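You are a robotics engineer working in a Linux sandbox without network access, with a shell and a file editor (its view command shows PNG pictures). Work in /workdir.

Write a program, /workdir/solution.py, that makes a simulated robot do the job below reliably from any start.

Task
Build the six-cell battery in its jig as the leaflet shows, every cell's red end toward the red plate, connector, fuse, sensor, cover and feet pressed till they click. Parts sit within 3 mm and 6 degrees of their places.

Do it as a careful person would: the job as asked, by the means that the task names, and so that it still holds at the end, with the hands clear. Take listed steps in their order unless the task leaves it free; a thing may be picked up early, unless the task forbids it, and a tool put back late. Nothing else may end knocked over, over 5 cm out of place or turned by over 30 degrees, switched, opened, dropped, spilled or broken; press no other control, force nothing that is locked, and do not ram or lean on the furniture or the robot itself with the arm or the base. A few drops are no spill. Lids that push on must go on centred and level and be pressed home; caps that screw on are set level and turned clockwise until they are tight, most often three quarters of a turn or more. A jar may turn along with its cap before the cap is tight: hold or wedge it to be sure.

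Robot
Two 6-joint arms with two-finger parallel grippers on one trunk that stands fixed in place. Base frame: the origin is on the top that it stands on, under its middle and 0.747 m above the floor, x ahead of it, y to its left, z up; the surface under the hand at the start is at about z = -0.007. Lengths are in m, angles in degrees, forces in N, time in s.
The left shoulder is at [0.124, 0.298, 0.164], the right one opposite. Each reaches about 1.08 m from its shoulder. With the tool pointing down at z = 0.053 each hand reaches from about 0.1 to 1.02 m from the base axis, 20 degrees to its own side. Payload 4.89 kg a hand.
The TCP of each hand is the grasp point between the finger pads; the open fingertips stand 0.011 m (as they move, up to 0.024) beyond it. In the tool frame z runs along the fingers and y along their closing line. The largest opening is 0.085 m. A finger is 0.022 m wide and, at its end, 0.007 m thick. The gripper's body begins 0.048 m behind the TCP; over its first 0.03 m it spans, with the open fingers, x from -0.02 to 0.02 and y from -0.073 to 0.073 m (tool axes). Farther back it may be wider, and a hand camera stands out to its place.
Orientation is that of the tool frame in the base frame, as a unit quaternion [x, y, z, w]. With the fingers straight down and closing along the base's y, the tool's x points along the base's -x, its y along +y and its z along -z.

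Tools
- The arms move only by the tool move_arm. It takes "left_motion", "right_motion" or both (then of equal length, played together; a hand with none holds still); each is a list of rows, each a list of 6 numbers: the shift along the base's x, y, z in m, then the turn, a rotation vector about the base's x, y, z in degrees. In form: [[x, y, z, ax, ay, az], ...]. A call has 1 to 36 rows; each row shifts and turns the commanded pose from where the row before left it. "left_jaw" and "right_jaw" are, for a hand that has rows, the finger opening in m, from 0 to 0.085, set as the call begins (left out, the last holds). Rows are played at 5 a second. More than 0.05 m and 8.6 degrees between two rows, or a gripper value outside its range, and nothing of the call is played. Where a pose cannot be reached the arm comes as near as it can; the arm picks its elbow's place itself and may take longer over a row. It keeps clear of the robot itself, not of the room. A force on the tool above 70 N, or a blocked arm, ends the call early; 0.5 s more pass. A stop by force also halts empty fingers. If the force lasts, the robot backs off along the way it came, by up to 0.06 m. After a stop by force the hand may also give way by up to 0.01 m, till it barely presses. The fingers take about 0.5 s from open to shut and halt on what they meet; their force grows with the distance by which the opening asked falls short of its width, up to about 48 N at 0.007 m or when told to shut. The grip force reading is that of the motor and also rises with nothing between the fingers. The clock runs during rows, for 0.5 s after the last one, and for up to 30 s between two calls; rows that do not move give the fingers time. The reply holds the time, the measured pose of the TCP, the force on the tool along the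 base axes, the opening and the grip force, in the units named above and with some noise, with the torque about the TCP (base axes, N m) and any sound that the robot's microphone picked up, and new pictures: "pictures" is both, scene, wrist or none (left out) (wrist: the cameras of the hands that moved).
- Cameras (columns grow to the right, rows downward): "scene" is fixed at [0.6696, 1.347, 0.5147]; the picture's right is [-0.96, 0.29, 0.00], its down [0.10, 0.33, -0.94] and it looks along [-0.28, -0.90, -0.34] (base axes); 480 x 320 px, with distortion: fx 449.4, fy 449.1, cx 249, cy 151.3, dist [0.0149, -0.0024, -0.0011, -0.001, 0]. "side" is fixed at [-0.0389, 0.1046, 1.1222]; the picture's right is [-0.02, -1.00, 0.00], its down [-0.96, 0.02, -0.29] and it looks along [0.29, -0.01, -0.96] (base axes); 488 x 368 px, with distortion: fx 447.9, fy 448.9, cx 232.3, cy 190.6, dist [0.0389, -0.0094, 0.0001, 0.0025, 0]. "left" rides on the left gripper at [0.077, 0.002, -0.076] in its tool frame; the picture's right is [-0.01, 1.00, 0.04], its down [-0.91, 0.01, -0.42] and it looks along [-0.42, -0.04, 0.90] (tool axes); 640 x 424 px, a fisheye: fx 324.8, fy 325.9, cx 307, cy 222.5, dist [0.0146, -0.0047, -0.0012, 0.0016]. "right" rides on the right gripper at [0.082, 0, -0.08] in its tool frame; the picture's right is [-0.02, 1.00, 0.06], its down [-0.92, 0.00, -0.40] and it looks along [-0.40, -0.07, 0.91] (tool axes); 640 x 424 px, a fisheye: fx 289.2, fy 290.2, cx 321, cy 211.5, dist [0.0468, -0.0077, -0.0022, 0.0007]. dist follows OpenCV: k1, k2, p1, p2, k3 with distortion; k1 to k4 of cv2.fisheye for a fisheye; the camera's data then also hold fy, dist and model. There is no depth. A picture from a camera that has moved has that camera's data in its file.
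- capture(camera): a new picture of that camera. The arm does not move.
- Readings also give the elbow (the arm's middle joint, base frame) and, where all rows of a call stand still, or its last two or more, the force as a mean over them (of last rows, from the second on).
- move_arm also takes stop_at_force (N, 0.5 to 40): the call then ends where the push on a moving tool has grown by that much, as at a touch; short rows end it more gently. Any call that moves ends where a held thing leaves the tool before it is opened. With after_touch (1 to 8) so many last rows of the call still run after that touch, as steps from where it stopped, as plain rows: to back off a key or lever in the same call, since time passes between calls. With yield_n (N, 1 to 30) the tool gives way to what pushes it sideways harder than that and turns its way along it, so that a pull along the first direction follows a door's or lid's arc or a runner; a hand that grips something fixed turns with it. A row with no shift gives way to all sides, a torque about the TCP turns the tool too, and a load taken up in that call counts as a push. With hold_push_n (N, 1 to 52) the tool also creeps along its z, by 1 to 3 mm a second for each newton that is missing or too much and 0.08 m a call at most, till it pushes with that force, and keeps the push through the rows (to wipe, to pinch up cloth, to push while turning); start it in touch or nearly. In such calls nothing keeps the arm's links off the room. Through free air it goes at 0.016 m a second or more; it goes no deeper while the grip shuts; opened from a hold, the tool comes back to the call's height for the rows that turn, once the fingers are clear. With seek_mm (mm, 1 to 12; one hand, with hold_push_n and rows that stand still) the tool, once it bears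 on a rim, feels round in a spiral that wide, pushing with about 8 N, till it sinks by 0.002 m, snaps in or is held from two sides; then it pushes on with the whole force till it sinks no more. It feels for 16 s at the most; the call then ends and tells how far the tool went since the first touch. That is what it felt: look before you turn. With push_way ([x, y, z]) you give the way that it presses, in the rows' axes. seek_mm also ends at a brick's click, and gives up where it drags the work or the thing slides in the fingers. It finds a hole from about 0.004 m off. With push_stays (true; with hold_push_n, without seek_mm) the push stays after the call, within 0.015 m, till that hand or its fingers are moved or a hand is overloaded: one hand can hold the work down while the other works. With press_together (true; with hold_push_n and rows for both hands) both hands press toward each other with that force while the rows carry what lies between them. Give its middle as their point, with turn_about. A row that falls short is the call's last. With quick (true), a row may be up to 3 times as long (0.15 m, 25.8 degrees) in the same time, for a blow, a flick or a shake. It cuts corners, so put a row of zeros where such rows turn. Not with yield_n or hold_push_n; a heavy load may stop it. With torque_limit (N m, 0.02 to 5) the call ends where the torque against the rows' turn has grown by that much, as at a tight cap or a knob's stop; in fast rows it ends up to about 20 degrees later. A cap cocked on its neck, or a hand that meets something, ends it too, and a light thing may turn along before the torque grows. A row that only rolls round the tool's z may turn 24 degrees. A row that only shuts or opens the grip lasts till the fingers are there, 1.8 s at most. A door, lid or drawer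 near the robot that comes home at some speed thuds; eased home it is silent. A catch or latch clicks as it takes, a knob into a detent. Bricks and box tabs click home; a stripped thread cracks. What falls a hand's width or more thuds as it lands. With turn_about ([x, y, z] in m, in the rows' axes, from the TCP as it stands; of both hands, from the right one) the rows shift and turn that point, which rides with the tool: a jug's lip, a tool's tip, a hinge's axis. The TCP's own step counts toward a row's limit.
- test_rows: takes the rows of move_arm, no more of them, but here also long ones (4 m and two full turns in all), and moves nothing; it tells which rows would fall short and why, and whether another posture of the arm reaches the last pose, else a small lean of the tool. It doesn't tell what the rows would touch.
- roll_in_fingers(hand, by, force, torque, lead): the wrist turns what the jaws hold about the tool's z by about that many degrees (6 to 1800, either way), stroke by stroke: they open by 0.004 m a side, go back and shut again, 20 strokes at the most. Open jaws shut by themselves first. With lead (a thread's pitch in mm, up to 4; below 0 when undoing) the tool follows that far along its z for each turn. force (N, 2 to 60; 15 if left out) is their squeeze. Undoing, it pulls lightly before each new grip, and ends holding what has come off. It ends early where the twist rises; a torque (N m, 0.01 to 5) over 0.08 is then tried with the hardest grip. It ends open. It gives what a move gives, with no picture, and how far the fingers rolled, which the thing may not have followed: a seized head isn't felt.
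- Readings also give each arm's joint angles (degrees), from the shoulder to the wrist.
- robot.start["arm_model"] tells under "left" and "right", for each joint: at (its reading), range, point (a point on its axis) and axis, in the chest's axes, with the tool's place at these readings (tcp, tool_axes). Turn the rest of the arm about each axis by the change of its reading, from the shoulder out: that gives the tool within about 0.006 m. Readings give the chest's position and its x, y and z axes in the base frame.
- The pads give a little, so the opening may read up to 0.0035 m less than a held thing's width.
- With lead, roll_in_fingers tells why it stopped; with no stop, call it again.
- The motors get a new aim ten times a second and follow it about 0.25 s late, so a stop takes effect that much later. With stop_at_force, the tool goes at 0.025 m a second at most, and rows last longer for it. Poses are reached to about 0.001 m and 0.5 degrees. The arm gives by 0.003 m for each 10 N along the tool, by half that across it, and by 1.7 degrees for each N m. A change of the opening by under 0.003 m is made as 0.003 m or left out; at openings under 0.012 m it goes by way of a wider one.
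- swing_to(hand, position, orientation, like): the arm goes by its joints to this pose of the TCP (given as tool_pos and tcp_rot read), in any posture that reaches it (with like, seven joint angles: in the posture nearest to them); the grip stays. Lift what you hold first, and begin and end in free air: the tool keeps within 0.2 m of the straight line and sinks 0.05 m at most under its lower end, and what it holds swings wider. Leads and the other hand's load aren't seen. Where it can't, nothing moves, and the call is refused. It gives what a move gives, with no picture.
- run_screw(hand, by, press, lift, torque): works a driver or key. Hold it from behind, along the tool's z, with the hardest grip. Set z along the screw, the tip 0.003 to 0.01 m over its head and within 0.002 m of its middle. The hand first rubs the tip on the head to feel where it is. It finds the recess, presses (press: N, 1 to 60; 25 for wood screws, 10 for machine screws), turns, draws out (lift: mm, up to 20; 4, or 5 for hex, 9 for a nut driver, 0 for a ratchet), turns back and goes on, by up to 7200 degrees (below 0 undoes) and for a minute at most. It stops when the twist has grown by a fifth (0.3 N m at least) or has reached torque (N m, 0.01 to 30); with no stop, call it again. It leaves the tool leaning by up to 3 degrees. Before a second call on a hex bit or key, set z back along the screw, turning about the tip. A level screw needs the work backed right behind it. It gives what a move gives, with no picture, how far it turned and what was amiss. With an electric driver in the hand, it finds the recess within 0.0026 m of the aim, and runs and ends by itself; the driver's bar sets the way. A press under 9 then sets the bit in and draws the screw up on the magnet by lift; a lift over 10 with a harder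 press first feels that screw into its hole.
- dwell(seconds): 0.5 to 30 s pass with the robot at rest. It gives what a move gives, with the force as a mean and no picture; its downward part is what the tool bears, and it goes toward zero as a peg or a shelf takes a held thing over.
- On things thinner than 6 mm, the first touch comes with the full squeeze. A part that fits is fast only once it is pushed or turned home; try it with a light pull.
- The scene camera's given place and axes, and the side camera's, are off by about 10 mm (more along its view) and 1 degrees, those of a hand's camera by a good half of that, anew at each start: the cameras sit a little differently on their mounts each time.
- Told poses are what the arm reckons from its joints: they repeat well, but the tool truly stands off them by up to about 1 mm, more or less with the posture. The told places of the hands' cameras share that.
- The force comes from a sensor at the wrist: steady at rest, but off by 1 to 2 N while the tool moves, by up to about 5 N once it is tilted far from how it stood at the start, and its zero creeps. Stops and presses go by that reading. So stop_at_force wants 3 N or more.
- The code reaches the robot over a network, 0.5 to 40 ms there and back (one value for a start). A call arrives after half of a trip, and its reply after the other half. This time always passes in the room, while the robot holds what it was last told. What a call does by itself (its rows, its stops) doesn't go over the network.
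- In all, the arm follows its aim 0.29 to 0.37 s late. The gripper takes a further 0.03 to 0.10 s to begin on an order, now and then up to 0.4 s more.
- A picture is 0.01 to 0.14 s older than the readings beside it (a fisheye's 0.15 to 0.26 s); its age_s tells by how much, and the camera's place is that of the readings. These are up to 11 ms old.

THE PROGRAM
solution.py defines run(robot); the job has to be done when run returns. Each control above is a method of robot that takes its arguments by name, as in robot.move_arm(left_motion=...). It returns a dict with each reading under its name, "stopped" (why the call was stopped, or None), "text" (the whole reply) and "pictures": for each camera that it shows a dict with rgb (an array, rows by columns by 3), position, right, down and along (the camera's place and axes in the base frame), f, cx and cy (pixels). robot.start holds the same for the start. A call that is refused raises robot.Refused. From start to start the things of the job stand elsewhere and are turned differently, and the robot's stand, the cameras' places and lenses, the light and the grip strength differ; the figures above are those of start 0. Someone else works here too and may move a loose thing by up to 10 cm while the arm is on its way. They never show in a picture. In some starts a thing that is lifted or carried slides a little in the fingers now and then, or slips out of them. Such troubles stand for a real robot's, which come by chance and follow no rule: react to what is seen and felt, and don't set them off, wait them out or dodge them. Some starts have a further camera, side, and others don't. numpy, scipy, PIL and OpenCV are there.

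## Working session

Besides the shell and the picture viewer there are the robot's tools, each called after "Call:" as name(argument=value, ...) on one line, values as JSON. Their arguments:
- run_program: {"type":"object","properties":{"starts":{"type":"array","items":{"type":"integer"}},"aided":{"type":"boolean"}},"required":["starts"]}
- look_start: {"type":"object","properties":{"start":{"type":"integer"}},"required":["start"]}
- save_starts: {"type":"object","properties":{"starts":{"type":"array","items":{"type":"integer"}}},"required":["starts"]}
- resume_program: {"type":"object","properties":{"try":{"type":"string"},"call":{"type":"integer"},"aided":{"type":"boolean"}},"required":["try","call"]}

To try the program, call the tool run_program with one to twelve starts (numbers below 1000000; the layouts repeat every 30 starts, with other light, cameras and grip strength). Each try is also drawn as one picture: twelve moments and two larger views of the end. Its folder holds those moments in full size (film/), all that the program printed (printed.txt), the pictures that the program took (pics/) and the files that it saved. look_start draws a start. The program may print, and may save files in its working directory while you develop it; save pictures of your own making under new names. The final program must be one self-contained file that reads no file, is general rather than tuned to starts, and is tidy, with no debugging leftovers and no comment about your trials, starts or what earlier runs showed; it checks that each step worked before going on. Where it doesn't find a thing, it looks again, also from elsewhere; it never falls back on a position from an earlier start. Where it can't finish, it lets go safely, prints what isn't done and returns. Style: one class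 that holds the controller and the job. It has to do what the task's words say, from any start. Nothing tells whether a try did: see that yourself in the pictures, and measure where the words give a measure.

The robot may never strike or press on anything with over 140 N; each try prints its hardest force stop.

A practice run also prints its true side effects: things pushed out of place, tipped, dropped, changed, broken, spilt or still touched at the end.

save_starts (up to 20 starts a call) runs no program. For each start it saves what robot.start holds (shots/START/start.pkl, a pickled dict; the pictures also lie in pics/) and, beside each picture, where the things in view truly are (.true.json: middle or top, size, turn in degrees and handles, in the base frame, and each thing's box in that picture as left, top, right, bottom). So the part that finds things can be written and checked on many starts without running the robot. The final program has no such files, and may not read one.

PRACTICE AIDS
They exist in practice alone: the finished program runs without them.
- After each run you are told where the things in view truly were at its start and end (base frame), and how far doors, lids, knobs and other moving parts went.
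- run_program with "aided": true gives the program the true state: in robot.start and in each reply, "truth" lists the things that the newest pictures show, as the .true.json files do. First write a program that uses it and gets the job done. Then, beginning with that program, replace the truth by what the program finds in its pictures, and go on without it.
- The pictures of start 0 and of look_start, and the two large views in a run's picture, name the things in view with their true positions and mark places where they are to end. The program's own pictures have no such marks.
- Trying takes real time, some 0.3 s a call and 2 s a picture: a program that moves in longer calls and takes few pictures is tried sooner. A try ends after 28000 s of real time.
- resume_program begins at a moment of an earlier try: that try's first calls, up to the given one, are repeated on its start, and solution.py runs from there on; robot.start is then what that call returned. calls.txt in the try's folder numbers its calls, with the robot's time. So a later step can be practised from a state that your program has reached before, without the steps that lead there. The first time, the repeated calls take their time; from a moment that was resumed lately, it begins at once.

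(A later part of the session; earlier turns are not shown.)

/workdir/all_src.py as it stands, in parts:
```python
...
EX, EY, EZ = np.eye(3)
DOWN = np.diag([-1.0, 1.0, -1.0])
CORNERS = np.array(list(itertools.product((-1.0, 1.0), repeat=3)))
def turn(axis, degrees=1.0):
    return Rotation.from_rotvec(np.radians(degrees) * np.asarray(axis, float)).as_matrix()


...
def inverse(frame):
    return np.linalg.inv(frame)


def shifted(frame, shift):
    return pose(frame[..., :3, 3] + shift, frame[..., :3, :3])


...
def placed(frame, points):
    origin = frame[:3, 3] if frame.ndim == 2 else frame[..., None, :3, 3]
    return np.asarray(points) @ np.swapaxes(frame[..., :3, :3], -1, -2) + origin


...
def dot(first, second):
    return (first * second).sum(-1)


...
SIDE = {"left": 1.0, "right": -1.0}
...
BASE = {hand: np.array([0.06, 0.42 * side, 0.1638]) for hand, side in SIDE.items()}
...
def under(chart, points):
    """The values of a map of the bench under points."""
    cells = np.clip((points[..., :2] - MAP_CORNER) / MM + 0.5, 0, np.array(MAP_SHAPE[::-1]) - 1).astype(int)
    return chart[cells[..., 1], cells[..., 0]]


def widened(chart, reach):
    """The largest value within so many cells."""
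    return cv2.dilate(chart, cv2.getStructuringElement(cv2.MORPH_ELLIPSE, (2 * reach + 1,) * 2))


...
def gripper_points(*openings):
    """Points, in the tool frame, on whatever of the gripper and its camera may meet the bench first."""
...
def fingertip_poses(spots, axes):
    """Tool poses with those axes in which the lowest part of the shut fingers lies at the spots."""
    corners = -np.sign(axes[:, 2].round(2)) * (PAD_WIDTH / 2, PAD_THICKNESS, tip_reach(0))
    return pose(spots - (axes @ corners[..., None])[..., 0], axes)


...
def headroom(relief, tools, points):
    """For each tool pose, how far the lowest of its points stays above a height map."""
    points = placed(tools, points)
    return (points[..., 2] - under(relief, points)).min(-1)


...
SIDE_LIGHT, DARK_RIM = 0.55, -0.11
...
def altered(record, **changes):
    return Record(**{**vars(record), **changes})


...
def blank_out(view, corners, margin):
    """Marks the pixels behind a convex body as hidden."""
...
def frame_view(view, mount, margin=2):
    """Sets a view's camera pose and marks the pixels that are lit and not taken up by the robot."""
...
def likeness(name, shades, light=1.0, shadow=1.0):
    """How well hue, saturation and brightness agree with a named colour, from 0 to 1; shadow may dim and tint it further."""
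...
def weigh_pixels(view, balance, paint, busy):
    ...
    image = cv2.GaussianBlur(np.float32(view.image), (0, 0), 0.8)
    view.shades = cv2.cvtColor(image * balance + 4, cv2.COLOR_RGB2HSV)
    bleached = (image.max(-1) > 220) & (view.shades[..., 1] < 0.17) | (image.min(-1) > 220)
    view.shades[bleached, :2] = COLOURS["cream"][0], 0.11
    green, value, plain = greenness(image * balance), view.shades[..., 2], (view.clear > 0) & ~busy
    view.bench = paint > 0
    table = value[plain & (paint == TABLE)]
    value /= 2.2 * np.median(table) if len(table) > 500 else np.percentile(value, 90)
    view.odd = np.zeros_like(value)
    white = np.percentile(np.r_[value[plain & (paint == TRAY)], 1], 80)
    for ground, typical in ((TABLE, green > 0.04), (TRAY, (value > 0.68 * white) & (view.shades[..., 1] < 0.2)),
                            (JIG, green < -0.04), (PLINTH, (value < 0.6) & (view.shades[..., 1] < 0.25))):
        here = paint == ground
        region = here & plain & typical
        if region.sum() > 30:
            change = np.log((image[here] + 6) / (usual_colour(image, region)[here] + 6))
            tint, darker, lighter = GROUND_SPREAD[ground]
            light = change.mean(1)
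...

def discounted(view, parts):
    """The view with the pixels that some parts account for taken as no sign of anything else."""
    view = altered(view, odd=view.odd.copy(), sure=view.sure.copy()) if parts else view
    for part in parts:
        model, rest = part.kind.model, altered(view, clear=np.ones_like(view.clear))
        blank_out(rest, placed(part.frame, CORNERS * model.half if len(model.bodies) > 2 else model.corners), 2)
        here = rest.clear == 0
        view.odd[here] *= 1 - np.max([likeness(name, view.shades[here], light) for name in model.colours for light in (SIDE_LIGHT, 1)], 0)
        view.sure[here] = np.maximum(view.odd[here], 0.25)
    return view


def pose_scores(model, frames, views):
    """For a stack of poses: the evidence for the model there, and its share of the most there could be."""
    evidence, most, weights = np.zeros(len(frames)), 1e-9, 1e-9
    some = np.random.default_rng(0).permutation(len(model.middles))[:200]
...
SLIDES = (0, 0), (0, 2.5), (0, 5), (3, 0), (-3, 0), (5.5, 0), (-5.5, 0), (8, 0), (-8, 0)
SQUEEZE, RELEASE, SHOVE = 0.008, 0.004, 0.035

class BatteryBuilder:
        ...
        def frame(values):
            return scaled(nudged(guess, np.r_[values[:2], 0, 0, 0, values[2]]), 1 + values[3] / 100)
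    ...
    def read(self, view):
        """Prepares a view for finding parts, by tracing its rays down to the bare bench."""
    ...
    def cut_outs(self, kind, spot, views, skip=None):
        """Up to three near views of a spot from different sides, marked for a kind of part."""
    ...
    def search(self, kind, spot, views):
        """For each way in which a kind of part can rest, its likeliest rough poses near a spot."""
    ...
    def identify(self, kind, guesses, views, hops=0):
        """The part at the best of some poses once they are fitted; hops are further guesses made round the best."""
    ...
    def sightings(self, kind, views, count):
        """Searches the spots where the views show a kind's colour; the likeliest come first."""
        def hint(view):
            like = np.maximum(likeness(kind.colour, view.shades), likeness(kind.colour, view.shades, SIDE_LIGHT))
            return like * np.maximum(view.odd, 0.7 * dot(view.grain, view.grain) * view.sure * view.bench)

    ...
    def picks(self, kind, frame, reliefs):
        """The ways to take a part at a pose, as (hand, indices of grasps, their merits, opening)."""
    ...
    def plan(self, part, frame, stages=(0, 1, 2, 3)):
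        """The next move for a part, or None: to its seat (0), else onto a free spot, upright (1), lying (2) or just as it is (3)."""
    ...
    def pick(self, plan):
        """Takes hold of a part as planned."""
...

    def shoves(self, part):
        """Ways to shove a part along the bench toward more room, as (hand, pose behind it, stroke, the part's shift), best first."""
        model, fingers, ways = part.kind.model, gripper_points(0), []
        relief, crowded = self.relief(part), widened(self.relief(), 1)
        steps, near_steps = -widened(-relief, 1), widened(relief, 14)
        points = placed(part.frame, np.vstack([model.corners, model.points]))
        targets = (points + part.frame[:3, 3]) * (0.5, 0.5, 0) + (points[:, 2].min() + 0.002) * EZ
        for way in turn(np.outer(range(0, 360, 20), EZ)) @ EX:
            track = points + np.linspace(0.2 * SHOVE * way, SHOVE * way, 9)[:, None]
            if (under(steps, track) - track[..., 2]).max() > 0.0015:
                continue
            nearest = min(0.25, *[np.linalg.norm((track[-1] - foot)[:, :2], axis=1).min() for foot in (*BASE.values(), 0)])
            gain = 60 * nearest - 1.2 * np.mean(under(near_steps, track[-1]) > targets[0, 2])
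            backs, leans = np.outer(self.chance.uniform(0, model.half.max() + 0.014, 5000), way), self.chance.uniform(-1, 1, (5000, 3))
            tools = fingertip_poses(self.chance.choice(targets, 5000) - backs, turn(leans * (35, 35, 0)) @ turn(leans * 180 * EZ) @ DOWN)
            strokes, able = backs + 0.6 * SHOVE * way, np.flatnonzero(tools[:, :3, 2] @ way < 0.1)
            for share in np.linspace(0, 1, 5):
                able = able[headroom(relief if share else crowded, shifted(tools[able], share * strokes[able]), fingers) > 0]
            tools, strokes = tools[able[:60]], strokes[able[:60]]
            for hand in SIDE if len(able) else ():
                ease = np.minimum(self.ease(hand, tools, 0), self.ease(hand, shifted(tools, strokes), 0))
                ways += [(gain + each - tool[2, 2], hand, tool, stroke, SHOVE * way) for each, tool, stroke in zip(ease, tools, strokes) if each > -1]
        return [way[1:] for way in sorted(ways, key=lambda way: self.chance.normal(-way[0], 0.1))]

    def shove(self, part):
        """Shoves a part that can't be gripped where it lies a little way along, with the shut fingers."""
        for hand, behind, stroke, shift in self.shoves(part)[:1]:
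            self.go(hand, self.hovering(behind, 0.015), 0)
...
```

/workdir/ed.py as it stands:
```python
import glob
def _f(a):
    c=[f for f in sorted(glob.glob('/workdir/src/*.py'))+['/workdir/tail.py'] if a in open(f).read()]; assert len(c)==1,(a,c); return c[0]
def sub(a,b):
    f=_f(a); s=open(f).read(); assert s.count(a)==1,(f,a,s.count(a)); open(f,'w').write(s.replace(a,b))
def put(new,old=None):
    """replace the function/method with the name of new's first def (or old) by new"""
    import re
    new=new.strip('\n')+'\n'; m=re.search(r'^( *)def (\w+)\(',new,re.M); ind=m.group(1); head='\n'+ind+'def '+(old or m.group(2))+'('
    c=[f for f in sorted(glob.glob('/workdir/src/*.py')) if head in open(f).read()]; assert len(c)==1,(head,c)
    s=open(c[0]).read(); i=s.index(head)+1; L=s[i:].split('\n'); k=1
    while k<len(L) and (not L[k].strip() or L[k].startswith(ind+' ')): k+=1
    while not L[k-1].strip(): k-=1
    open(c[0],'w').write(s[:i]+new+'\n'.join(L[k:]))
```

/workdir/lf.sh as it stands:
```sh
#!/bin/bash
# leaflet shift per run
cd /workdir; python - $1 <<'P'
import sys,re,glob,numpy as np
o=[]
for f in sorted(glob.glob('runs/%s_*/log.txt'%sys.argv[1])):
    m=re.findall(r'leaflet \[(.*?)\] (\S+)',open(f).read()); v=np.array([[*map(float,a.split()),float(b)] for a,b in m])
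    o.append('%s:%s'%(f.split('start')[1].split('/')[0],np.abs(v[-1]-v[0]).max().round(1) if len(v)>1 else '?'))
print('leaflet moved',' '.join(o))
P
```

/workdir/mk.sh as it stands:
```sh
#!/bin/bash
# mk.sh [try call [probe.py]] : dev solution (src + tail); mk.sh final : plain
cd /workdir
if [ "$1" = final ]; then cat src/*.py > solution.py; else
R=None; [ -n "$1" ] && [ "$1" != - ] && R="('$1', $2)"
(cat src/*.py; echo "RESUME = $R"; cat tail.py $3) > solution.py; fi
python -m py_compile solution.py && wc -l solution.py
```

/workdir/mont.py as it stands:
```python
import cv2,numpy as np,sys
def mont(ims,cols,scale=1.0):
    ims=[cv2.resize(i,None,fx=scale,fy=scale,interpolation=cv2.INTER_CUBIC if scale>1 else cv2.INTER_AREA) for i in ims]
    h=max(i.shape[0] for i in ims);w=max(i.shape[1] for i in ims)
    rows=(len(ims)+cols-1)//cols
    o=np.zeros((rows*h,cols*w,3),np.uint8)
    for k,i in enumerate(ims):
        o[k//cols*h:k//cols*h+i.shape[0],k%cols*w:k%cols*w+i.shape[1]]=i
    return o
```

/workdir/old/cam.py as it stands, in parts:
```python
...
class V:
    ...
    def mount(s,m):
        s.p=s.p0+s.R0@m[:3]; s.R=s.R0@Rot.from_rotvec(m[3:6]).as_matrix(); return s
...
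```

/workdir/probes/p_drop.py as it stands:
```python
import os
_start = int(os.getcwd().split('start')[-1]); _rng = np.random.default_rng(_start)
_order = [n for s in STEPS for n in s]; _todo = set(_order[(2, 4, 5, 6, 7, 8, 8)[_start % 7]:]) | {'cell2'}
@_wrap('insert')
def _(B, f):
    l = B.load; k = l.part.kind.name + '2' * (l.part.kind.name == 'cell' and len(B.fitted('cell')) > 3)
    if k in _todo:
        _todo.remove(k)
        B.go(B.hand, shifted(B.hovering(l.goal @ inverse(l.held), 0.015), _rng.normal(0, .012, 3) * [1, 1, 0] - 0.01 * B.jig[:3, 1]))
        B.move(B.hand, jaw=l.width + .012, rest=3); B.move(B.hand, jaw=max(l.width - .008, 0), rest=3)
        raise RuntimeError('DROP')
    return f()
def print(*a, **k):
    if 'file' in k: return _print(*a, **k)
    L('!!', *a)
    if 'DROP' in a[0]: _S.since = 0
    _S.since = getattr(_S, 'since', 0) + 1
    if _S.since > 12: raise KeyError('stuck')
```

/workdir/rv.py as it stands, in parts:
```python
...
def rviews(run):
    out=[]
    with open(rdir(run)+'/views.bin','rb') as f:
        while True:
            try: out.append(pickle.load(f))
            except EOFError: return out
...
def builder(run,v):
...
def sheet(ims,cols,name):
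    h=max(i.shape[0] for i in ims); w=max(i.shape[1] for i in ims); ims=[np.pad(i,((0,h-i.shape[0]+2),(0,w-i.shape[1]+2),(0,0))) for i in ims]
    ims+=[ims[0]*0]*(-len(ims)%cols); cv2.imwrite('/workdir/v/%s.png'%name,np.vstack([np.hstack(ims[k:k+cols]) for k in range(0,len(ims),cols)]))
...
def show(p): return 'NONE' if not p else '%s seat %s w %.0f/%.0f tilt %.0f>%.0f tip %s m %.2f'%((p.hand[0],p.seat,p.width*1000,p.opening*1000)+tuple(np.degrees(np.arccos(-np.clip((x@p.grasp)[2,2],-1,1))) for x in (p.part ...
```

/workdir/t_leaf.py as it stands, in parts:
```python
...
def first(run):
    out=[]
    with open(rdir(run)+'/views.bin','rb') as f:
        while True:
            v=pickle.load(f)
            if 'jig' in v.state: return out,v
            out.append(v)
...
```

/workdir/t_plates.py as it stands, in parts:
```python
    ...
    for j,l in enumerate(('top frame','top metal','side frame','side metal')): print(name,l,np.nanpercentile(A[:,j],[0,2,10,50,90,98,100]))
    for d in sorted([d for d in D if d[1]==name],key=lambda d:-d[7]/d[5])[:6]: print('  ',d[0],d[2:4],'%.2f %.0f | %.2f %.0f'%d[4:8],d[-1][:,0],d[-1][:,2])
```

```bash
cd /workdir && python - <<'E'
from ed import *
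put('''
    def shoves(self, part):
        """Ways to shove a part along the bench toward more room, as (hand, pose behind it, stroke, the part's shift), best first."""
        model, fingers, ways = part.kind.model, gripper_points(0), []
        relief, crowded = self.relief(part), widened(self.relief(), 1)
        steps, near_steps = -widened(-relief, 1), widened(relief, 14)
        points = placed(part.frame, np.vstack([model.corners, model.points]))
        targets, low = (points + part.frame[:3, 3]) / 2, points[:, 2].min() + 0.002
        targets[:, 2] = np.maximum(2 * points[:, 2] - points[:, 2].max() - 0.002, low)
        for way, length in itertools.product(turn(np.outer(range(0, 360, 18), EZ)) @ self.jig[:3, 0], SHOVES):
            track = points + np.linspace(0.2 * length * way, length * way, 9)[:, None]
            if (under(steps, track) - track[..., 2]).max() > 0.0015:
                continue
            nearest = min(0.25, *[np.linalg.norm((track[-1] - foot)[:, :2], axis=1).min() for foot in (*BASE.values(), 0)])
            gain = 60 * nearest - 1.2 * np.mean(under(near_steps, track[-1]) > low)
            backs, leans = np.outer(self.chance.uniform(0, model.half.max() + 0.014, 5000), way), self.chance.uniform(-1, 1, (5000, 3))
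            tools = fingertip_poses(self.chance.choice(targets, 5000) - backs, turn(leans * (35, 35, 0)) @ turn(leans * 180 * EZ) @ DOWN)
            strokes, able = backs + 0.6 * length * way, np.flatnonzero(tools[:, :3, 2] @ way < 0.1)
            for share in np.linspace(0, 1, 5):
                able = able[headroom(relief if share else crowded, shifted(tools[able], share * strokes[able]), fingers) > 0]
            tools, strokes = tools[able[:60]], strokes[able[:60]]
            for hand in SIDE if len(able) else ():
                ease = np.minimum(self.ease(hand, tools, 0), self.ease(hand, shifted(tools, strokes), 0))
                merits = gain + ease - tools[:, 2, 2] - 100 * placed(tools, fingers)[..., 2].min(1)
                ways += [(merit, hand, tool, stroke, length * way) for merit, tool, stroke, each in zip(merits, tools, strokes, ease) if each > -1]
        return [way[1:] for way in sorted(ways, key=lambda way: self.chance.normal(-way[0], 0.1))]
''')
sub("SQUEEZE, RELEASE, SHOVE = 0.008, 0.004, 0.035","SQUEEZE, RELEASE, SHOVES = 0.008, 0.004, (0.035, 0.016)")
E
cat dev.py | head -20; cat > t_bay.py <<'E'
from rv import *
import time
for run,lo,hi,name in (('039_start142',615,660,'connector'),('039_start143',559,590,'fuse'),('039_start140',870,900,'sensor')):
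    v=[v for v in rviews(run) if lo<v.n<hi and v.tag=='examine'][-1]
    B=builder(run,v); B.failed=[]; p=[p for p in B.parts if p.kind.name==name][0]
    for it in range(4):
        pl=B.plan(p,p.frame); print(run,name,(placed(inverse(B.jig),p.frame[:3,3])*1000).round(),show(pl))
        if pl: break
        t=time.time(); D=B.shoves(p); print('  shoves',len(D),'%.1fs'%(time.time()-t))
        if not D: continue
        h,tool,stroke,shift=D[0]; print('  ',h,(inverse(B.jig)@tool)[:3].round(3).tolist(),(stroke@B.jig[:3,:3]*1000).round(),(shift@B.jig[:3,:3]*1000).round())
        p.frame=shifted(p.frame,shift)
E
./mk.sh; python t_bay.py
```

```text
import glob,pickle,sys,time,os
with open('/tmp/all_src%d'%os.getpid(),'w') as _o: _o.write(''.join(open(f).read() for f in sorted(glob.glob('/workdir/src/*.py'))))
os.replace('/tmp/all_src%d'%os.getpid(),'/workdir/all_src.py')
from all_src import *
from mont import mont
from truth import truth
np.set_printoptions(precision=2,suppress=True,linewidth=170)
def gam(a,g=0.6): return (255*(np.clip(a,0,255)/255.)**g).astype(np.uint8)
def oldviews(run):
    CAL=np.load('cal0.npy'); out=[]
    for tag,h,r in pickle.load(open(f'runs/{run}/log.pkl','rb')):
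        p=r['pictures'][h]; told=pose(p['position'],Rotation.from_matrix(np.stack([p['right'],p['down'],p['along']],1)).as_matrix())
        v=Record(hand=h,tag=tag,told=told,camera=told@nudged(pose(),CAL[0 if h=='right' else 1][11:]),image=p['rgb'].astype(np.float32),focal=np.array([p['f'],p['fy']]),centre=np.array([p['cx'],p['cy']]),distortion=p['dist'])
        v.lit=np.ones((424,640),np.float32); v.clear=v.lit.copy()
        if h+'_tool_pos' in r:
            v.tool=pose(r[h+'_tool_pos'],Rotation.from_quat(r[h+'_tcp_rot']).as_matrix()); v.opening=r[h+'_opening']
            for _,c in gripper_solids(v.opening): blank_out(v,placed(v.tool,c*MM))
        out.append(v)
    return out
def draw(v,items,size=400,g=.7,pad=12,masked=True,centre=None):
2246 solution.py
039_start142 connector [ 55. -13.  13.] NONE
  shoves 114 0.2s
   right [[-0.859, 0.152, -0.489, 0.046], [0.292, 0.93, -0.224, -0.012], [0.42, -0.335, -0.843, 0.047]] [23.  8.  0.] [15.  5.  0.]
039_start142 connector [71. -8. 13.] r seat None w 23/29 tilt 29>0 tip [ 0.  0. -0.] m 2.01
039_start143 fuse [-21.   6.  11.] NONE
  shoves 2 0.2s
   right [[-0.991, 0.121, 0.056, -0.022], [0.083, 0.889, -0.451, 0.009], [-0.104, -0.443, -0.891, 0.042]] [17.  6.  0.] [15.  5.  0.]
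039_start143 fuse [-6. 11. 11.] r seat None w 17/23 tilt 12>45 tip [-9.  5. -0.] m 1.29
039_start140 sensor [ 58. -16.   6.] NONE
  shoves 4 0.1s
   left [[0.92, -0.38, 0.098, 0.049], [-0.261, -0.78, -0.569, -0.014], [0.293, 0.498, -0.816, 0.034]] [34.  0.  0.] [35.  0.  0.]
039_start140 sensor [ 93. -16.   6.] NONE
  shoves 0 0.1s
039_start140 sensor [ 93. -16.   6.] NONE
  shoves 0 0.1s
039_start140 sensor [ 93. -16.   6.] NONE
  shoves 0 0.1s
```

```bash
cd /workdir && python - <<'E'
from ed import *
put('''
    def shoves(self, part):
        """Ways to shove a part toward more room, as (hand, pose behind it, stroke, the part's shift), best first."""
        model, fingers, ways = part.kind.model, gripper_points(0), []
        relief, crowded = self.relief(part), widened(self.relief(), 1)
        steps, near_steps, reliefs = -widened(-relief, 1), widened(relief, 14), (widened(relief, 2), widened(relief, 5))
        points = placed(part.frame, np.vstack([model.corners, model.points]))
        targets, low = (points + part.frame[:3, 3]) / 2, points[:, 2].min() + 0.002
        targets[:, 2] = np.maximum(2 * points[:, 2] - points[:, 2].max() - 0.002, low)
        for way, length in itertools.product(turn(np.outer(range(0, 360, 18), EZ)) @ self.jig[:3, 0], SHOVES):
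            track = points + np.linspace(0.2 * length * way, length * way, 9)[:, None]
            if (under(steps, track) - track[..., 2]).max() > 0.0015:
                continue
            backs, leans = np.outer(self.chance.uniform(0, model.half.max() + 0.014, 9000), way), self.chance.uniform(-1, 1, (9000, 3))
            tips = self.chance.choice(targets, 9000) - backs
            tools = fingertip_poses(tips, turn(leans * (35, 35, 0)) @ turn(leans * 180 * EZ) @ DOWN)
            strokes, able = backs + 0.7 * length * way, np.flatnonzero(tools[:, :3, 2] @ way < 0.1)
            for share in np.linspace(0, 1, 5):
                able = able[headroom(relief if share else crowded, shifted(tools[able], share * strokes[able]), fingers) > 0]
            if not len(able):
                continue
            nearest = min(0.25, *[np.linalg.norm((track[-1] - foot)[:, :2], axis=1).min() for foot in (*BASE.values(), 0)])
            takable = any(len(pick[1]) for pick in self.picks(part.kind, shifted(part.frame, length * way), reliefs))
            gain = 60 * nearest - 1.2 * np.mean(under(near_steps, track[-1]) > low) + takable
            tools, strokes, tips = tools[able[:60]], strokes[able[:60]], tips[able[:60]]
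            for hand in SIDE:
                ease = np.minimum(self.ease(hand, tools, 0), self.ease(hand, shifted(tools, strokes), 0))
                merits = gain + ease - tools[:, 2, 2] - 100 * tips[:, 2]
                ways += [(merits[each], hand, tools[each], strokes[each], length * way) for each in np.flatnonzero(ease > -1)]
        return [way[1:] for way in sorted(ways, key=lambda way: self.chance.normal(-way[0], 0.1))]
''')
E
./mk.sh; python t_bay.py; (python t_hook.py 1 > /tmp/h1 & python t_hook.py 2 > /tmp/h2; wait; cat /tmp/h1 /tmp/h2)
```

```text
2250 solution.py
039_start142 connector [ 55. -13.  13.] NONE
  shoves 109 0.4s
   right [[0.653, -0.736, -0.181, 0.052], [-0.716, -0.521, -0.465, -0.013], [0.248, 0.433, -0.867, 0.046]] [21.  7.  0.] [15.  5.  0.]
039_start142 connector [71. -8. 13.] r seat None w 23/29 tilt 29>0 tip [ 0.  0. -0.] m 2.01
039_start143 fuse [-21.   6.  11.] NONE
  shoves 4 0.4s
   left [[0.322, -0.802, -0.504, -0.026], [-0.872, -0.458, 0.173, 0.009], [-0.37, 0.383, -0.846, 0.044]] [15.  5.  0.] [15.  5.  0.]
039_start143 fuse [-6. 11. 11.] r seat None w 17/23 tilt 12>45 tip [-9.  5. -0.] m 1.29
039_start140 sensor [ 58. -16.   6.] NONE
  shoves 3 0.5s
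   right [[0.112, -0.809, -0.578, 0.06], [-0.858, 0.214, -0.466, -0.013], [0.501, 0.548, -0.67, 0.034]] [17. -0.  0.] [16. -0.  0.]
039_start140 sensor [ 74. -16.   6.] r seat None w 12/24 tilt 30>30 tip [-0.  4. -7.] m 1.81
Counter({'plan': 43, 'shove plan': 2})
Counter({'plan': 44})
```

```bash
cd /workdir && cat > t_tmp.py <<'E'
from rv import *
run='039_start146'
vs=[v for v in rviews(run) if 1239<v.n<1250][:2]
B=builder(run,vs[-1])
for v in vs: v.image=cv2.imdecode(v.png,1); frame_view(v,B.mount[v.hand])
R=[B.read(v) for v in vs]
k=B.kinds['foot']
for p in B.sightings(k,R,17): print((p.frame[:3,3]*1000).round(),'%.2f %.0f'%(p.trust,p.evidence))
spot=np.array([.343,.048,.03]); near=B.cut_outs(k,spot,R); p=B.identify(k,B.search(k,spot,near),near); print('direct',(p.frame[:3,3]*1000).round(),p.frame[2,:3],'%.2f %.0f'%(p.trust,p.evidence))
sheet([np.uint8(255*np.dstack([r.odd,r.sure,np.maximum(likeness('grey',r.shades),likeness('grey',r.shades,SIDE_LIGHT))])) for r in R],2,'a')
print(R[0].shades[187,312],R[0].shades[187,295],R[0].shades[220,298])
E
python t_tmp.py
```

```text
[158. 339.   5.] -0.15 0
[ 423. -307.   12.] -0.91 -11
[159. 376.   5.] -0.54 -5
[ 425. -244.   11.] -0.48 -6
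[ 423. -262.   11.] -0.64 -6
[129. 328.   5.] -0.93 -2
[ 37. 328.   4.] -0.24 -1
[ 420. -291.   15.] -0.77 -11
[377.  68.  21.] -0.35 -11
[ 256. -206.   12.] -0.86 -8
[362. 362.  11.] -0.79 -12
[306. 258.  13.] -0.12 -6
[313. -89.  36.] -0.29 -1
[342. -23.  37.] -0.25 -6
[339. -51.  37.] -0.23 -6
[318. 359.  10.] -1.01 -7
[345.   5.  36.] -0.24 -9
direct [343.  48.  37.] [-0.  0.  1.] 0.43 17
[99.12  0.02  0.7 ] [154.14   0.02   0.42] [55.    0.11  1.14]
```

```bash
cd /workdir && python - <<'E'
from ed import *
put('''
def discounted(view, parts):
    """The view with the pixels that some parts account for taken as no sign of anything else; shades rare on them are noted."""
    view = altered(view, odd=view.odd.copy(), sure=view.sure.copy(), rare=view.rare.copy()) if parts else view
    for part in parts:
        model, rest = part.kind.model, altered(view, clear=np.ones_like(view.clear))
        blank_out(rest, placed(part.frame, CORNERS * model.half if len(model.bodies) > 2 else model.corners), 2)
        here = rest.clear == 0
        shades = view.shades[here]
        view.odd[here] *= 1 - np.max([likeness(name, shades, light) for name in model.colours for light in (SIDE_LIGHT, 1)], 0)
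        view.sure[here] = np.maximum(view.odd[here], 0.25)
        if len(shades):
            view.rare[here] = np.abs(np.log(shades[:, 2:] / np.percentile(shades[:, 2], (5, 20, 45, 85)))).min(1) > 0.25
    return view
''')
sub("    view.odd = np.zeros_like(value)\n","    view.odd, view.rare = np.zeros_like(value), np.zeros_like(busy)\n")
sub("return like * np.maximum(view.odd, 0.7 * dot(view.grain, view.grain) * view.sure * view.bench)",
    "return like * np.max([view.odd, 0.4 * view.rare, 0.7 * dot(view.grain, view.grain) * view.sure * view.bench], 0)")
E
python t_tmp.py
```

```text
[314. -88.  37.] -0.33 -2
[159. 339.   5.] -0.19 0
[343.  48.  37.] 0.42 17
[ 344. -148.   19.] -0.89 -20
[330. -45.  37.] -0.10 -9
[344.  -2.  38.] -0.26 -6
[333. -24.  37.] -0.16 -8
[ 418. -301.   13.] -0.69 -6
[157. 372.   4.] -0.52 -3
[ 427. -248.   11.] -0.76 -8
[368.  66.  37.] 0.00 -6
[ 423. -263.   11.] -0.58 -6
[131. 325.   5.] -0.83 -6
[ 40. 327.   4.] -0.17 -2
[328.  73.  37.] -0.27 -3
[ 422. -290.   11.] -0.67 -5
[365.  55.  36.] -0.23 -5
direct [343.  48.  37.] [0. 0. 1.] 0.42 17
[99.12  0.02  0.7 ] [154.14   0.02   0.42] [55.    0.11  1.14]
```

```bash
cd /workdir && ./mk.sh - - probes/p_drop.py && df -h . | tail -1
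```

```text
2271 solution.py
/dev/vda        252G   19G   63G  24% /
```

Call:
run_program(starts=[140,142,143,146,147,148,149], aided=true)

```text
start 140: the program ran to its end; ended at 2711 s after 2168 calls; force stops 0; side effects: none; picture: runs/040_start140/film.png
truly, at the start (base frame, m): battery shell middle [0.454, 0.31, 0.01], turned 49.0 degrees; minus plate middle [0.338, 0.22, 0.009], turned 1.0 degrees; link plate middle [0.203, 0.37, 0.009], turned -127.0 degrees; link plate middle [0.235, 0.229, 0.009], turned 28.0 degrees; plus plate middle [0.158, 0.172, 0.003], turned -49.0 degrees; battery cell middle [0.081, -0.097, 0.004], turned -109.0 degrees; battery cell middle [0.569, -0.329, 0.004], turned -174.0 degrees; battery cell middle [0.327, -0.312, 0.01], turned 178.0 degrees; battery cell middle [0.133, -0.221, 0.004], turned -157.0 degrees; battery cell middle [0.437, -0.283, 0.01], turned 94.0 degrees; battery cell middle [0.398, -0.557, 0.004], turned -6.0 degrees; protection board middle [0.423, -0.004, 0.004], turned 104.0 degrees; battery connector middle [0.467, -0.053, -0.001], turned -176.0 degrees; thermal fuse middle [0.321, -0.261, 0.005], turned 41.0 degrees; heat sensor middle [0.627, -0.395, -0.001], turned -148.0 degrees; battery cover middle [0.272, 0.398, 0.007], turned -75.0 degrees
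truly, at the end (base frame, m): battery shell middle [0.316, -0.045, 0.014], turned -84.0 degrees; minus plate middle [0.301, 0.058, 0.016], turned -84.0 degrees; link plate middle [0.314, -0.081, 0.016], turned 96.0 degrees; link plate middle [0.308, -0.011, 0.016], turned -84.0 degrees; plus plate middle [0.321, -0.15, 0.016], turned 96.0 degrees; battery cell middle [0.322, -0.045, 0.017], turned -84.0 degrees; battery cell middle [0.3, -0.047, 0.017], turned -84.0 degrees; battery cell middle [0.314, 0.025, 0.017], turned -84.0 degrees; battery cell middle [0.293, 0.023, 0.017], turned -84.0 degrees; battery cell middle [0.328, -0.114, 0.017], turned -84.0 degrees; battery cell middle [0.307, -0.117, 0.017], turned -84.0 degrees; protection board middle [0.333, 0.0, 0.017], turned -84.0 degrees; battery connector middle [0.339, -0.061, 0.018], turned 95.0 degrees; thermal fuse middle [0.342, -0.09, 0.016], turned 95.0 degrees; battery cover middle [0.316, -0.045, 0.023], turned -84.0 degrees; rubber foot middle [0.328, 0.048, 0.03], turned -27.0 degrees

start 142: the program ran to its end; ended at 3368 s after 2577 calls; force stops 0; side effects: six cell1 on the floor; six cell2 on the floor; picture: runs/040_start142/film.png
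truly, at the start (base frame, m): battery shell middle [0.488, 0.394, 0.014], turned 162.0 degrees; minus plate middle [0.611, 0.254, 0.007], turned 78.0 degrees; link plate middle [0.311, 0.492, 0.013], turned 15.0 degrees; link plate middle [0.331, 0.311, 0.013], turned -167.0 degrees; plus plate middle [0.175, 0.298, 0.007], turned -58.0 degrees; battery cell middle [0.284, -0.448, 0.011], turned -131.0 degrees; battery cell middle [0.34, -0.232, 0.015], turned -70.0 degrees; battery cell middle [0.054, -0.178, 0.008], turned 56.0 degrees; battery cell middle [0.229, -0.338, 0.015], turned 178.0 degrees; battery cell middle [0.267, -0.255, 0.015], turned 91.0 degrees; battery cell middle [0.379, -0.418, 0.015], turned 81.0 degrees; protection board middle [0.485, -0.321, 0.012], turned -33.0 degrees; battery connector middle [0.345, -0.343, 0.01], turned 12.0 degrees; thermal fuse middle [0.439, -0.105, 0.002], turned 139.0 degrees; heat sensor middle [0.389, -0.35, 0.009], turned 96.0 degrees; battery cover middle [0.453, 0.182, 0.01], turned -102.0 degrees
truly, at the end (base frame, m): battery shell middle [0.333, 0.041, 0.019], turned -98.0 degrees; minus plate middle [0.342, 0.156, 0.021], turned -97.0 degrees; link plate middle [0.332, 0.08, 0.021], turned 82.0 degrees; link plate middle [0.321, 0.004, 0.021], turned 83.0 degrees; plus plate middle [0.312, -0.072, 0.021], turned -97.0 degrees; battery cell middle [0.329, -0.035, 0.022], turned -98.0 degrees; battery cell middle [-0.205, 0.125, -0.732], turned -136.0 degrees; battery cell middle [-0.573, 0.28, -0.732], turned -158.0 degrees; battery cell middle [0.338, 0.04, 0.022], turned -97.0 degrees; battery cell middle [0.349, 0.117, 0.022], turned -98.0 degrees; battery cell middle [0.325, 0.119, 0.022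], turned -98.0 degrees; protection board middle [0.362, 0.085, 0.022], turned 83.0 degrees; battery connector middle [0.353, 0.019, 0.024], turned 82.0 degrees; thermal fuse middle [0.349, -0.013, 0.022], turned 82.0 degrees; heat sensor middle [0.346, -0.037, 0.022], turned -97.0 degrees; battery cover middle [0.453, 0.182, 0.01], turned -102.0 degrees
EXC KeyError('stuck')

start 143: the program ran to its end; ended at 1903 s after 1550 calls; force stops 0; side effects: none; picture: runs/040_start143/film.png
truly, at the start (base frame, m): battery shell middle [0.402, 0.347, 0.013], turned -58.0 degrees; minus plate middle [0.456, 0.049, 0.006], turned 119.0 degrees; link plate middle [0.367, 0.539, 0.006], turned 123.0 degrees; link plate middle [0.169, 0.365, 0.006], turned 2.0 degrees; plus plate middle [0.579, 0.306, 0.006], turned -151.0 degrees; battery cell middle [0.357, -0.138, 0.013], turned 87.0 degrees; battery cell middle [0.326, -0.433, 0.007], turned -104.0 degrees; battery cell middle [0.172, -0.097, 0.007], turned -98.0 degrees; battery cell middle [0.473, -0.461, 0.007], turned -150.0 degrees; battery cell middle [0.55, -0.241, 0.007], turned -109.0 degrees; battery cell middle [0.431, -0.049, 0.007], turned -151.0 degrees; protection board middle [0.428, -0.214, 0.012], turned -85.0 degrees; battery connector middle [0.24, -0.262, 0.007], turned 158.0 degrees; thermal fuse middle [0.243, -0.418, 0.001], turned -150.0 degrees; heat sensor middle [0.149, 0.02, 0.001], turned -23.0 degrees; battery cover middle [0.245, 0.207, 0.008], turned -92.0 degrees
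truly, at the end (base frame, m): battery shell middle [0.328, 0.058, 0.017], turned -91.0 degrees; minus plate middle [0.325, 0.164, 0.019], turned -91.0 degrees; link plate middle [0.322, 0.022, 0.019], turned 88.0 degrees; link plate middle [0.323, 0.093, 0.019], turned 89.0 degrees; plus plate middle [0.32, -0.049, 0.019], turned -91.0 degrees; battery cell middle [0.313, 0.128, 0.02], turned -91.0 degrees; battery cell middle [0.335, 0.128, 0.02], turned -91.0 degrees; battery cell middle [0.331, -0.013, 0.019], turned -91.0 degrees; battery cell middle [0.31, -0.013, 0.019], turned -91.0 degrees; battery cell middle [0.311, 0.058, 0.02], turned -91.0 degrees; battery cell middle [0.333, 0.057, 0.02], turned -91.0 degrees; protection board middle [0.35, 0.101, 0.019], turned 89.0 degrees; battery connector middle [0.349, 0.039, 0.021], turned -91.0 degrees; heat sensor middle [0.348, -0.013, 0.019], turned -92.0 degrees; battery cover middle [0.328, 0.058, 0.026], turned -92.0 degrees; rubber foot middle [0.346, -0.036, 0.033], turned 151.0 degrees

start 146: the program ran to its end; ended at 2075 s after 1659 calls; force stops 0; side effects: none; picture: runs/040_start146/film.png
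truly, at the start (base frame, m): battery shell middle [0.512, 0.34, 0.014], turned -88.0 degrees; minus plate middle [0.431, 0.054, 0.007], turned 177.0 degrees; link plate middle [0.263, 0.18, 0.012], turned -103.0 degrees; link plate middle [0.448, -0.016, 0.007], turned 71.0 degrees; plus plate middle [0.325, 0.393, 0.013], turned 97.0 degrees; battery cell middle [0.153, -0.095, 0.008], turned -179.0 degrees; battery cell middle [0.083, -0.193, 0.008], turned 9.0 degrees; battery cell middle [0.287, -0.543, 0.008], turned 152.0 degrees; battery cell middle [0.46, -0.14, 0.008], turned 108.0 degrees; battery cell middle [0.327, -0.267, 0.013], turned -114.0 degrees; battery cell middle [0.219, -0.444, 0.013], turned -111.0 degrees; protection board middle [0.187, -0.329, 0.002], turned 90.0 degrees; battery connector middle [0.317, -0.354, 0.008], turned 93.0 degrees; thermal fuse middle [0.53, -0.349, 0.003], turned 10.0 degrees; heat sensor middle [0.451, -0.541, 0.003], turned 153.0 degrees; battery cover middle [0.418, 0.262, 0.011], turned 90.0 degrees
truly, at the end (base frame, m): battery shell middle [0.332, -0.03, 0.017], turned -98.0 degrees; minus plate middle [0.409, 0.044, 0.007], turned -8.0 degrees; link plate middle [0.332, 0.003, 0.019], turned -98.0 degrees; link plate middle [0.322, -0.062, 0.019], turned 82.0 degrees; plus plate middle [0.313, -0.129, 0.019], turned 82.0 degrees; battery cell middle [0.328, -0.097, 0.02], turned -98.0 degrees; battery cell middle [0.337, -0.031, 0.02], turned -98.0 degrees; battery cell middle [0.307, -0.095, 0.02], turned -98.0 degrees; battery cell middle [0.326, 0.04, 0.02], turned -99.0 degrees; battery cell middle [0.317, -0.029, 0.02], turned -98.0 degrees; battery cell middle [0.347, 0.036, 0.02], turned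 -98.0 degrees; protection board middle [0.358, 0.007, 0.02], turned -98.0 degrees; battery connector middle [0.35, -0.05, 0.021], turned -98.0 degrees; thermal fuse middle [0.346, -0.078, 0.019], turned 82.0 degrees; heat sensor middle [0.343, -0.098, 0.02], turned -99.0 degrees; battery cover middle [0.332, -0.03, 0.026], turned -98.0 degrees

start 147: the program ran to its end; ended at 2242 s after 1793 calls; force stops 0; side effects: none; picture: runs/040_start147/film.png
truly, at the start (base frame, m): battery shell middle [0.477, 0.207, 0.006], turned -105.0 degrees; minus plate middle [0.219, 0.285, -0.001], turned -169.0 degrees; link plate middle [0.234, 0.449, -0.001], turned -15.0 degrees; link plate middle [0.292, 0.276, 0.005], turned 139.0 degrees; plus plate middle [0.388, 0.483, 0.003], turned -10.0 degrees; battery cell middle [0.108, -0.016, 0.0], turned -92.0 degrees; battery cell middle [0.412, 0.092, 0.0], turned 125.0 degrees; battery cell middle [0.285, -0.406, 0.006], turned 174.0 degrees; battery cell middle [0.148, -0.281, 0.006], turned 83.0 degrees; battery cell middle [0.358, -0.059, 0.0], turned 74.0 degrees; battery cell middle [0.406, -0.428, 0.004], turned 4.0 degrees; protection board middle [0.431, -0.278, 0.005], turned 158.0 degrees; battery connector middle [0.177, -0.006, -0.006], turned -109.0 degrees; thermal fuse middle [0.19, -0.379, 0.001], turned 27.0 degrees; heat sensor middle [0.166, -0.1, -0.006], turned 155.0 degrees; battery cover middle [0.376, 0.329, 0.003], turned 75.0 degrees
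truly, at the end (base frame, m): battery shell middle [0.303, 0.024, 0.011], turned -100.0 degrees; minus plate middle [0.317, 0.135, 0.013], turned 79.0 degrees; link plate middle [0.29, -0.011, 0.013], turned -100.0 degrees; battery cell middle [0.321, 0.096, 0.013], turned -100.0 degrees; battery cell middle [0.308, 0.024, 0.013], turned -100.0 degrees; battery cell middle [0.299, 0.1, 0.013], turned -101.0 degrees; battery cell middle [0.294, -0.049, 0.013], turned -100.0 degrees; battery cell middle [0.272, -0.046, 0.013], turned -100.0 degrees; battery cell middle [0.286, 0.027, 0.013], turned -100.0 degrees; protection board middle [0.333, 0.066, 0.013], turned -101.0 degrees; battery connector middle [0.321, 0.002, 0.015], turned 80.0 degrees; thermal fuse middle [0.316, -0.029, 0.013], turned -101.0 degrees; heat sensor middle [0.312, -0.052, 0.013], turned 79.0 degrees; battery cover middle [0.303, 0.024, 0.02], turned -101.0 degrees; rubber foot middle [0.307, -0.075, 0.028], turned 83.0 degrees; rubber foot middle [0.343, 0.116, 0.028], turned -109.0 degrees

start 148: the program ran to its end; ended at 2023 s after 1656 calls; force stops 0; side effects: none; picture: runs/040_start148/film.png
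truly, at the start (base frame, m): battery shell middle [0.266, 0.373, 0.009], turned 103.0 degrees; minus plate middle [0.2, -0.075, 0.002], turned -10.0 degrees; link plate middle [0.212, 0.332, 0.008], turned -41.0 degrees; link plate middle [0.076, 0.159, 0.002], turned 107.0 degrees; plus plate middle [0.211, 0.274, 0.008], turned 54.0 degrees; battery cell middle [0.283, -0.284, 0.008], turned -84.0 degrees; battery cell middle [0.207, -0.339, 0.002], turned -72.0 degrees; battery cell middle [0.128, -0.047, 0.002], turned -88.0 degrees; battery cell middle [0.415, -0.48, 0.008], turned -131.0 degrees; battery cell middle [0.474, -0.078, 0.002], turned -91.0 degrees; battery cell middle [0.68, -0.296, 0.002], turned -23.0 degrees; protection board middle [0.466, -0.155, 0.002], turned 23.0 degrees; battery connector middle [0.415, -0.555, -0.003], turned 144.0 degrees; thermal fuse middle [0.363, -0.355, 0.003], turned -91.0 degrees; heat sensor middle [0.586, -0.465, -0.003], turned -128.0 degrees; battery cover middle [0.365, 0.299, 0.005], turned -77.0 degrees
truly, at the end (base frame, m): battery shell middle [0.314, -0.048, 0.013], turned -79.0 degrees; minus plate middle [0.288, 0.055, 0.015], turned -79.0 degrees; link plate middle [0.315, -0.084, 0.015], turned -78.0 degrees; link plate middle [0.302, -0.014, 0.015], turned 101.0 degrees; plus plate middle [0.329, -0.153, 0.015], turned 102.0 degrees; battery cell middle [0.333, -0.116, 0.015], turned -79.0 degrees; battery cell middle [0.305, 0.022, 0.015], turned -79.0 degrees; battery cell middle [0.319, -0.047, 0.015], turned -79.0 degrees; battery cell middle [0.284, 0.019, 0.015], turned -79.0 degrees; battery cell middle [0.298, -0.051, 0.015], turned -79.0 degrees; battery cell middle [0.311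, -0.121, 0.015], turned -79.0 degrees; protection board middle [0.326, -0.001, 0.015], turned 101.0 degrees; battery connector middle [0.338, -0.062, 0.017], turned 101.0 degrees; thermal fuse middle [0.344, -0.091, 0.015], turned -79.0 degrees; heat sensor middle [0.348, -0.112, 0.015], turned 101.0 degrees; battery cover middle [0.314, -0.048, 0.021], turned -79.0 degrees

start 149: the program ran to its end; ended at 2583 s after 2098 calls; force stops 0; side effects: none; picture: runs/040_start149/film.png
truly, at the start (base frame, m): battery shell middle [0.322, 0.374, 0.01], turned -98.0 degrees; minus plate middle [0.229, 0.246, 0.009], turned -126.0 degrees; link plate middle [0.402, 0.407, 0.009], turned -178.0 degrees; link plate middle [0.337, 0.159, 0.003], turned 16.0 degrees; plus plate middle [0.562, 0.365, 0.003], turned -45.0 degrees; battery cell middle [0.376, 0.038, 0.004], turned -7.0 degrees; battery cell middle [0.159, 0.049, 0.004], turned -175.0 degrees; battery cell middle [0.185, -0.289, 0.01], turned 121.0 degrees; battery cell middle [0.4, -0.16, 0.01], turned 96.0 degrees; battery cell middle [0.077, -0.092, 0.004], turned -133.0 degrees; battery cell middle [0.402, -0.288, 0.004], turned 77.0 degrees; protection board middle [0.036, -0.274, 0.004], turned 31.0 degrees; battery connector middle [0.122, -0.057, -0.001], turned 90.0 degrees; thermal fuse middle [0.292, -0.23, 0.005], turned -173.0 degrees; heat sensor middle [0.259, -0.208, 0.005], turned 83.0 degrees; battery cover middle [0.488, 0.229, 0.005], turned -8.0 degrees
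truly, at the end (base frame, m): battery shell middle [0.257, 0.048, 0.015], turned -96.0 degrees; minus plate middle [0.264, 0.158, 0.017], turned 83.0 degrees; link plate middle [0.256, 0.085, 0.017], turned 83.0 degrees; link plate middle [0.247, 0.012, 0.017], turned 84.0 degrees; plus plate middle [0.239, -0.06, 0.017], turned 84.0 degrees; battery cell middle [0.263, 0.047, 0.017], turned -96.0 degrees; battery cell middle [0.271, 0.12, 0.017], turned -97.0 degrees; battery cell middle [0.254, -0.025, 0.017], turned -96.0 degrees; battery cell middle [0.232, -0.023, 0.017], turned -96.0 degrees; battery cell middle [0.249, 0.123, 0.017], turned -96.0 degrees; battery cell middle [0.24, 0.05, 0.017], turned -96.0 degrees; protection board middle [0.284, 0.091, 0.017], turned -96.0 degrees; battery connector middle [0.277, 0.027, 0.019], turned -97.0 degrees; thermal fuse middle [0.274, -0.004, 0.017], turned -96.0 degrees; heat sensor middle [0.271, -0.026, 0.017], turned 83.0 degrees; battery cover middle [0.257, 0.048, 0.024], turned -97.0 degrees
```

```bash
cd /workdir; cat rep.sh lg.sh; ./rep.sh 040 | cut -c1-260; ./lg.sh 040_start146 100 260 | cut -c1-200
```

```text
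#!/bin/bash
# rep.sh RUN : short report of each start of a run
cd /workdir; for d in runs/$1_*; do python - $d <<'P'
import sys,re
t=open(sys.argv[1]+'/log.txt').read(); f=re.search('FINAL (.*)',t); bad=[]
for e in (f.group(1).split('; ') if f else []):
    v=[float(x) for x in re.search(r'\[(.*?)\]',e).group(1).split()]; y=re.search(r' y(-?\d+) t(\d+)',e); yaw,tilt=(int(y.group(1)),int(y.group(2))) if y else (0,0); n=e[:4]
    if max(map(abs,v))>2 or (n!='foot' and min(abs(yaw),999 if n in('cell','cove') else 180-abs(yaw))>4) or (n!='cell' and tilt>4): bad.append(e if max(map(abs,v))<30 else n)
print(sys.argv[1][5:],t.strip().split('\n')[-1],'snaps',t.count("'snap'"),'seeks',t.count('eek_mm'),'picks',t.count(' plan '),'BAD:' if bad else 'ok','; '.join(bad[:5]))
P
done
./lf.sh $1
#!/bin/bash
# lg.sh run from to : log lines between call numbers (press lines squeezed)
python - "$@" <<'P'
import sys,re,glob
a,b=int(sys.argv[2]),int(sys.argv[3]); out=[]; pr=False
for l in open(glob.glob('/workdir/runs/%s*'%sys.argv[1])[0]+'/log.txt'):
    w=l.split()
    if not a<=int(w[0])<=b: continue
    m=re.match(r'\d+ \d+s +[lr] \[(\S+) (\S+) (\S+)\] F \[(\S+) (\S+) (\S+)\] open \S+ *$',l)
    if m:
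        t='%s@%s(%s,%s)'%(m[6],m[3],m[4],m[5])
        if pr: out[-1]+=' '+t
        else: out.append(w[0]+' '+t)
        pr=True; continue
    pr=False
    if '-q' in sys.argv and ('_jaw' in l or 'confirmed' in l or ' jig ' in l): continue
    out.append((w[0]+' '+' '.join(w[2:])).replace('it sank and bears again, or is held from two sides','SANK').replace('tool went since the first touch','went')[:200])
print('\n'.join(out))
P
040_start140 2167 2711s done wall 2893 cpu 450 snaps 6 seeks 0 picks 40 ok 
040_start142 2576 3367s done wall 3438 cpu 671 snaps 3 seeks 0 picks 29 BAD: cell; cell; cove
040_start143 1549 1903s done wall 2052 cpu 286 snaps 6 seeks 0 picks 34 ok 
040_start146 1658 2075s done wall 2278 cpu 343 snaps 6 seeks 0 picks 30 BAD: minu
040_start147 1792 2242s done wall 2377 cpu 337 snaps 6 seeks 0 picks 40 BAD: link [-0.4 -1 0.4] y0 t180
040_start148 1655 2023s done wall 2173 cpu 327 snaps 6 seeks 0 picks 36 ok 
040_start149 2097 2582s done wall 2764 cpu 467 snaps 6 seeks 0 picks 35 ok 
leaflet moved 140:0.3 142:0.9 143:0.1 146:0.6 147:0.4 148:0.4 149:0.1
103 examined up [0 0 1] est-true [-0.4 -0.5 0.7] yaw 0 tilt 0
103 plan left seat 0 w 54/66 tilt 0>0 tip [0 0 -6.6] [332.4 -30.4 17.3]
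110 confirmed [0.4 0.1 0 -0 -0 0.1] est-true [0.1 -0.4 0.7] yaw 0 tilt 0
111 l ft_jaw 0.0662 [512.4 338.7 90] F [-0 0 0] open 66.4/0
115 lower None err [0 0.2 0.3]
116 l ft_jaw 0.0462 [512.7 339.4 28.8] F [-0 0 0] open 53.9/76
124 load [0.6 -0.1 5.5 -0.3 -0 -0.1] sup None est-true [-0.2 -0.9 1.1] yaw 0 tilt 0
124 jig [-0.1 -0.5 0.2 -0.1 -0 0.1] shell
128 lower 3.2 err [0.3 0.4 3.2]
132 lower 1.0 err [-0.1 -0.5 1]
135 l ft_jaw 0.0582 [333.1 -30.8 38] F [-0 0 0] open 58.3/0
141 lower 0.1 err [0.1 -0.1 0.1]
145 == minus plate [430.8 54 6.4] wall 490
154 examined up [-0 0 1] est-true [-0.7 -0.2 -0.6] yaw -90 tilt 0
154 plan left seat 0 w 5/17 tilt 0>0 tip [0 0 0.9] [341.2 69.3 18.7]
157 confirmed [0.3 -0.1 -0 0 0 -0.3] est-true [-0.4 -0.4 -0.6] yaw -90 tilt 0
158 l ft_jaw 0.0167 [430.5 53.1 89.9] F [-0 -0 -0] open 16.5/0
162 lower None err [-0.1 -0.2 0.4]
163 l ft_jaw 0 [431 53.1 32.2] F [-0 0 0] open 4.8/82
171 load [-0.4 -0.1 0.2 0 -0.2 -0.1] sup None est-true [0.6 -0.2 -1.2] yaw -90 tilt 1
171 jig [0.2 -0.2 1 0 0.1 0.1] shell [0.6 -0.3 -0]
175 lower None err [-0.2 -0.1 -0.2]
178 l ft_jaw 0.0087 [341.7 68.4 45.6] F [-0 -0 0] open 7.9/0
184 lower -1.2 err [0.1 -0.1 -1.2]
188 == link plate [261.8 179.9 11.3] wall 532
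197 examined up [0.3 0 1] est-true [-0.1 -0.2 -0.5] yaw 89 tilt 18
197 plan right seat 0 w 5/17 tilt 18>0 tip [0 0 0.9] [332.6 3 18.7]
203 confirmed [0.3 -0.2 0 0 0 -0.1] est-true [0.2 -0.4 -0.5] yaw 89 tilt 18
204 r ht_jaw 0.0167 [242 182.7 92.2] F [-0 -0 0] open 16.5/0
208 lower None err [-0.3 0.5 0.3]
209 r ht_jaw 0 [254.8 181.6 35.5] F [-0 -0 0] open 4.8/82
217 load [-0 -0 -0.4 0 -0.1 -0.1] sup None est-true [1 -0.3 -0.9] yaw 90 tilt 2
217 jig [0.4 -0.2 0.8 -0.1 -0 -0.1] shell [0.3 -0.3 0]
221 lower None err [-0.2 0.1 -0.6]
224 r ht_jaw 0.0087 [331.7 3.3 43.9] F [-0 -0 1] open 7.9/0
230 lower -0.6 err [-0.1 0.4 -0.6]
234 == link plate [448.1 -15.8 6.4] wall 577
244 examined up [0 0 1] est-true [0.5 0.1 -0.6] yaw -90 tilt 0
244 plan right seat 1 w 5/17 tilt 0>0 tip [0 0 0.9] [323 -63 18.7]
247 confirmed [-0.1 -0.2 0 0 0 0.2] est-true [0.4 -0.1 -0.6] yaw -90 tilt 0
248 r ht_jaw 0.0167 [447.7 -15.5 89.2] F [0 0 0] open 16.7/0
252 lower None err [0.1 -0.4 0.2]
253 r ht_jaw 0 [447.9 -16 31.6] F [0 -0 1] open 4.8/82
```

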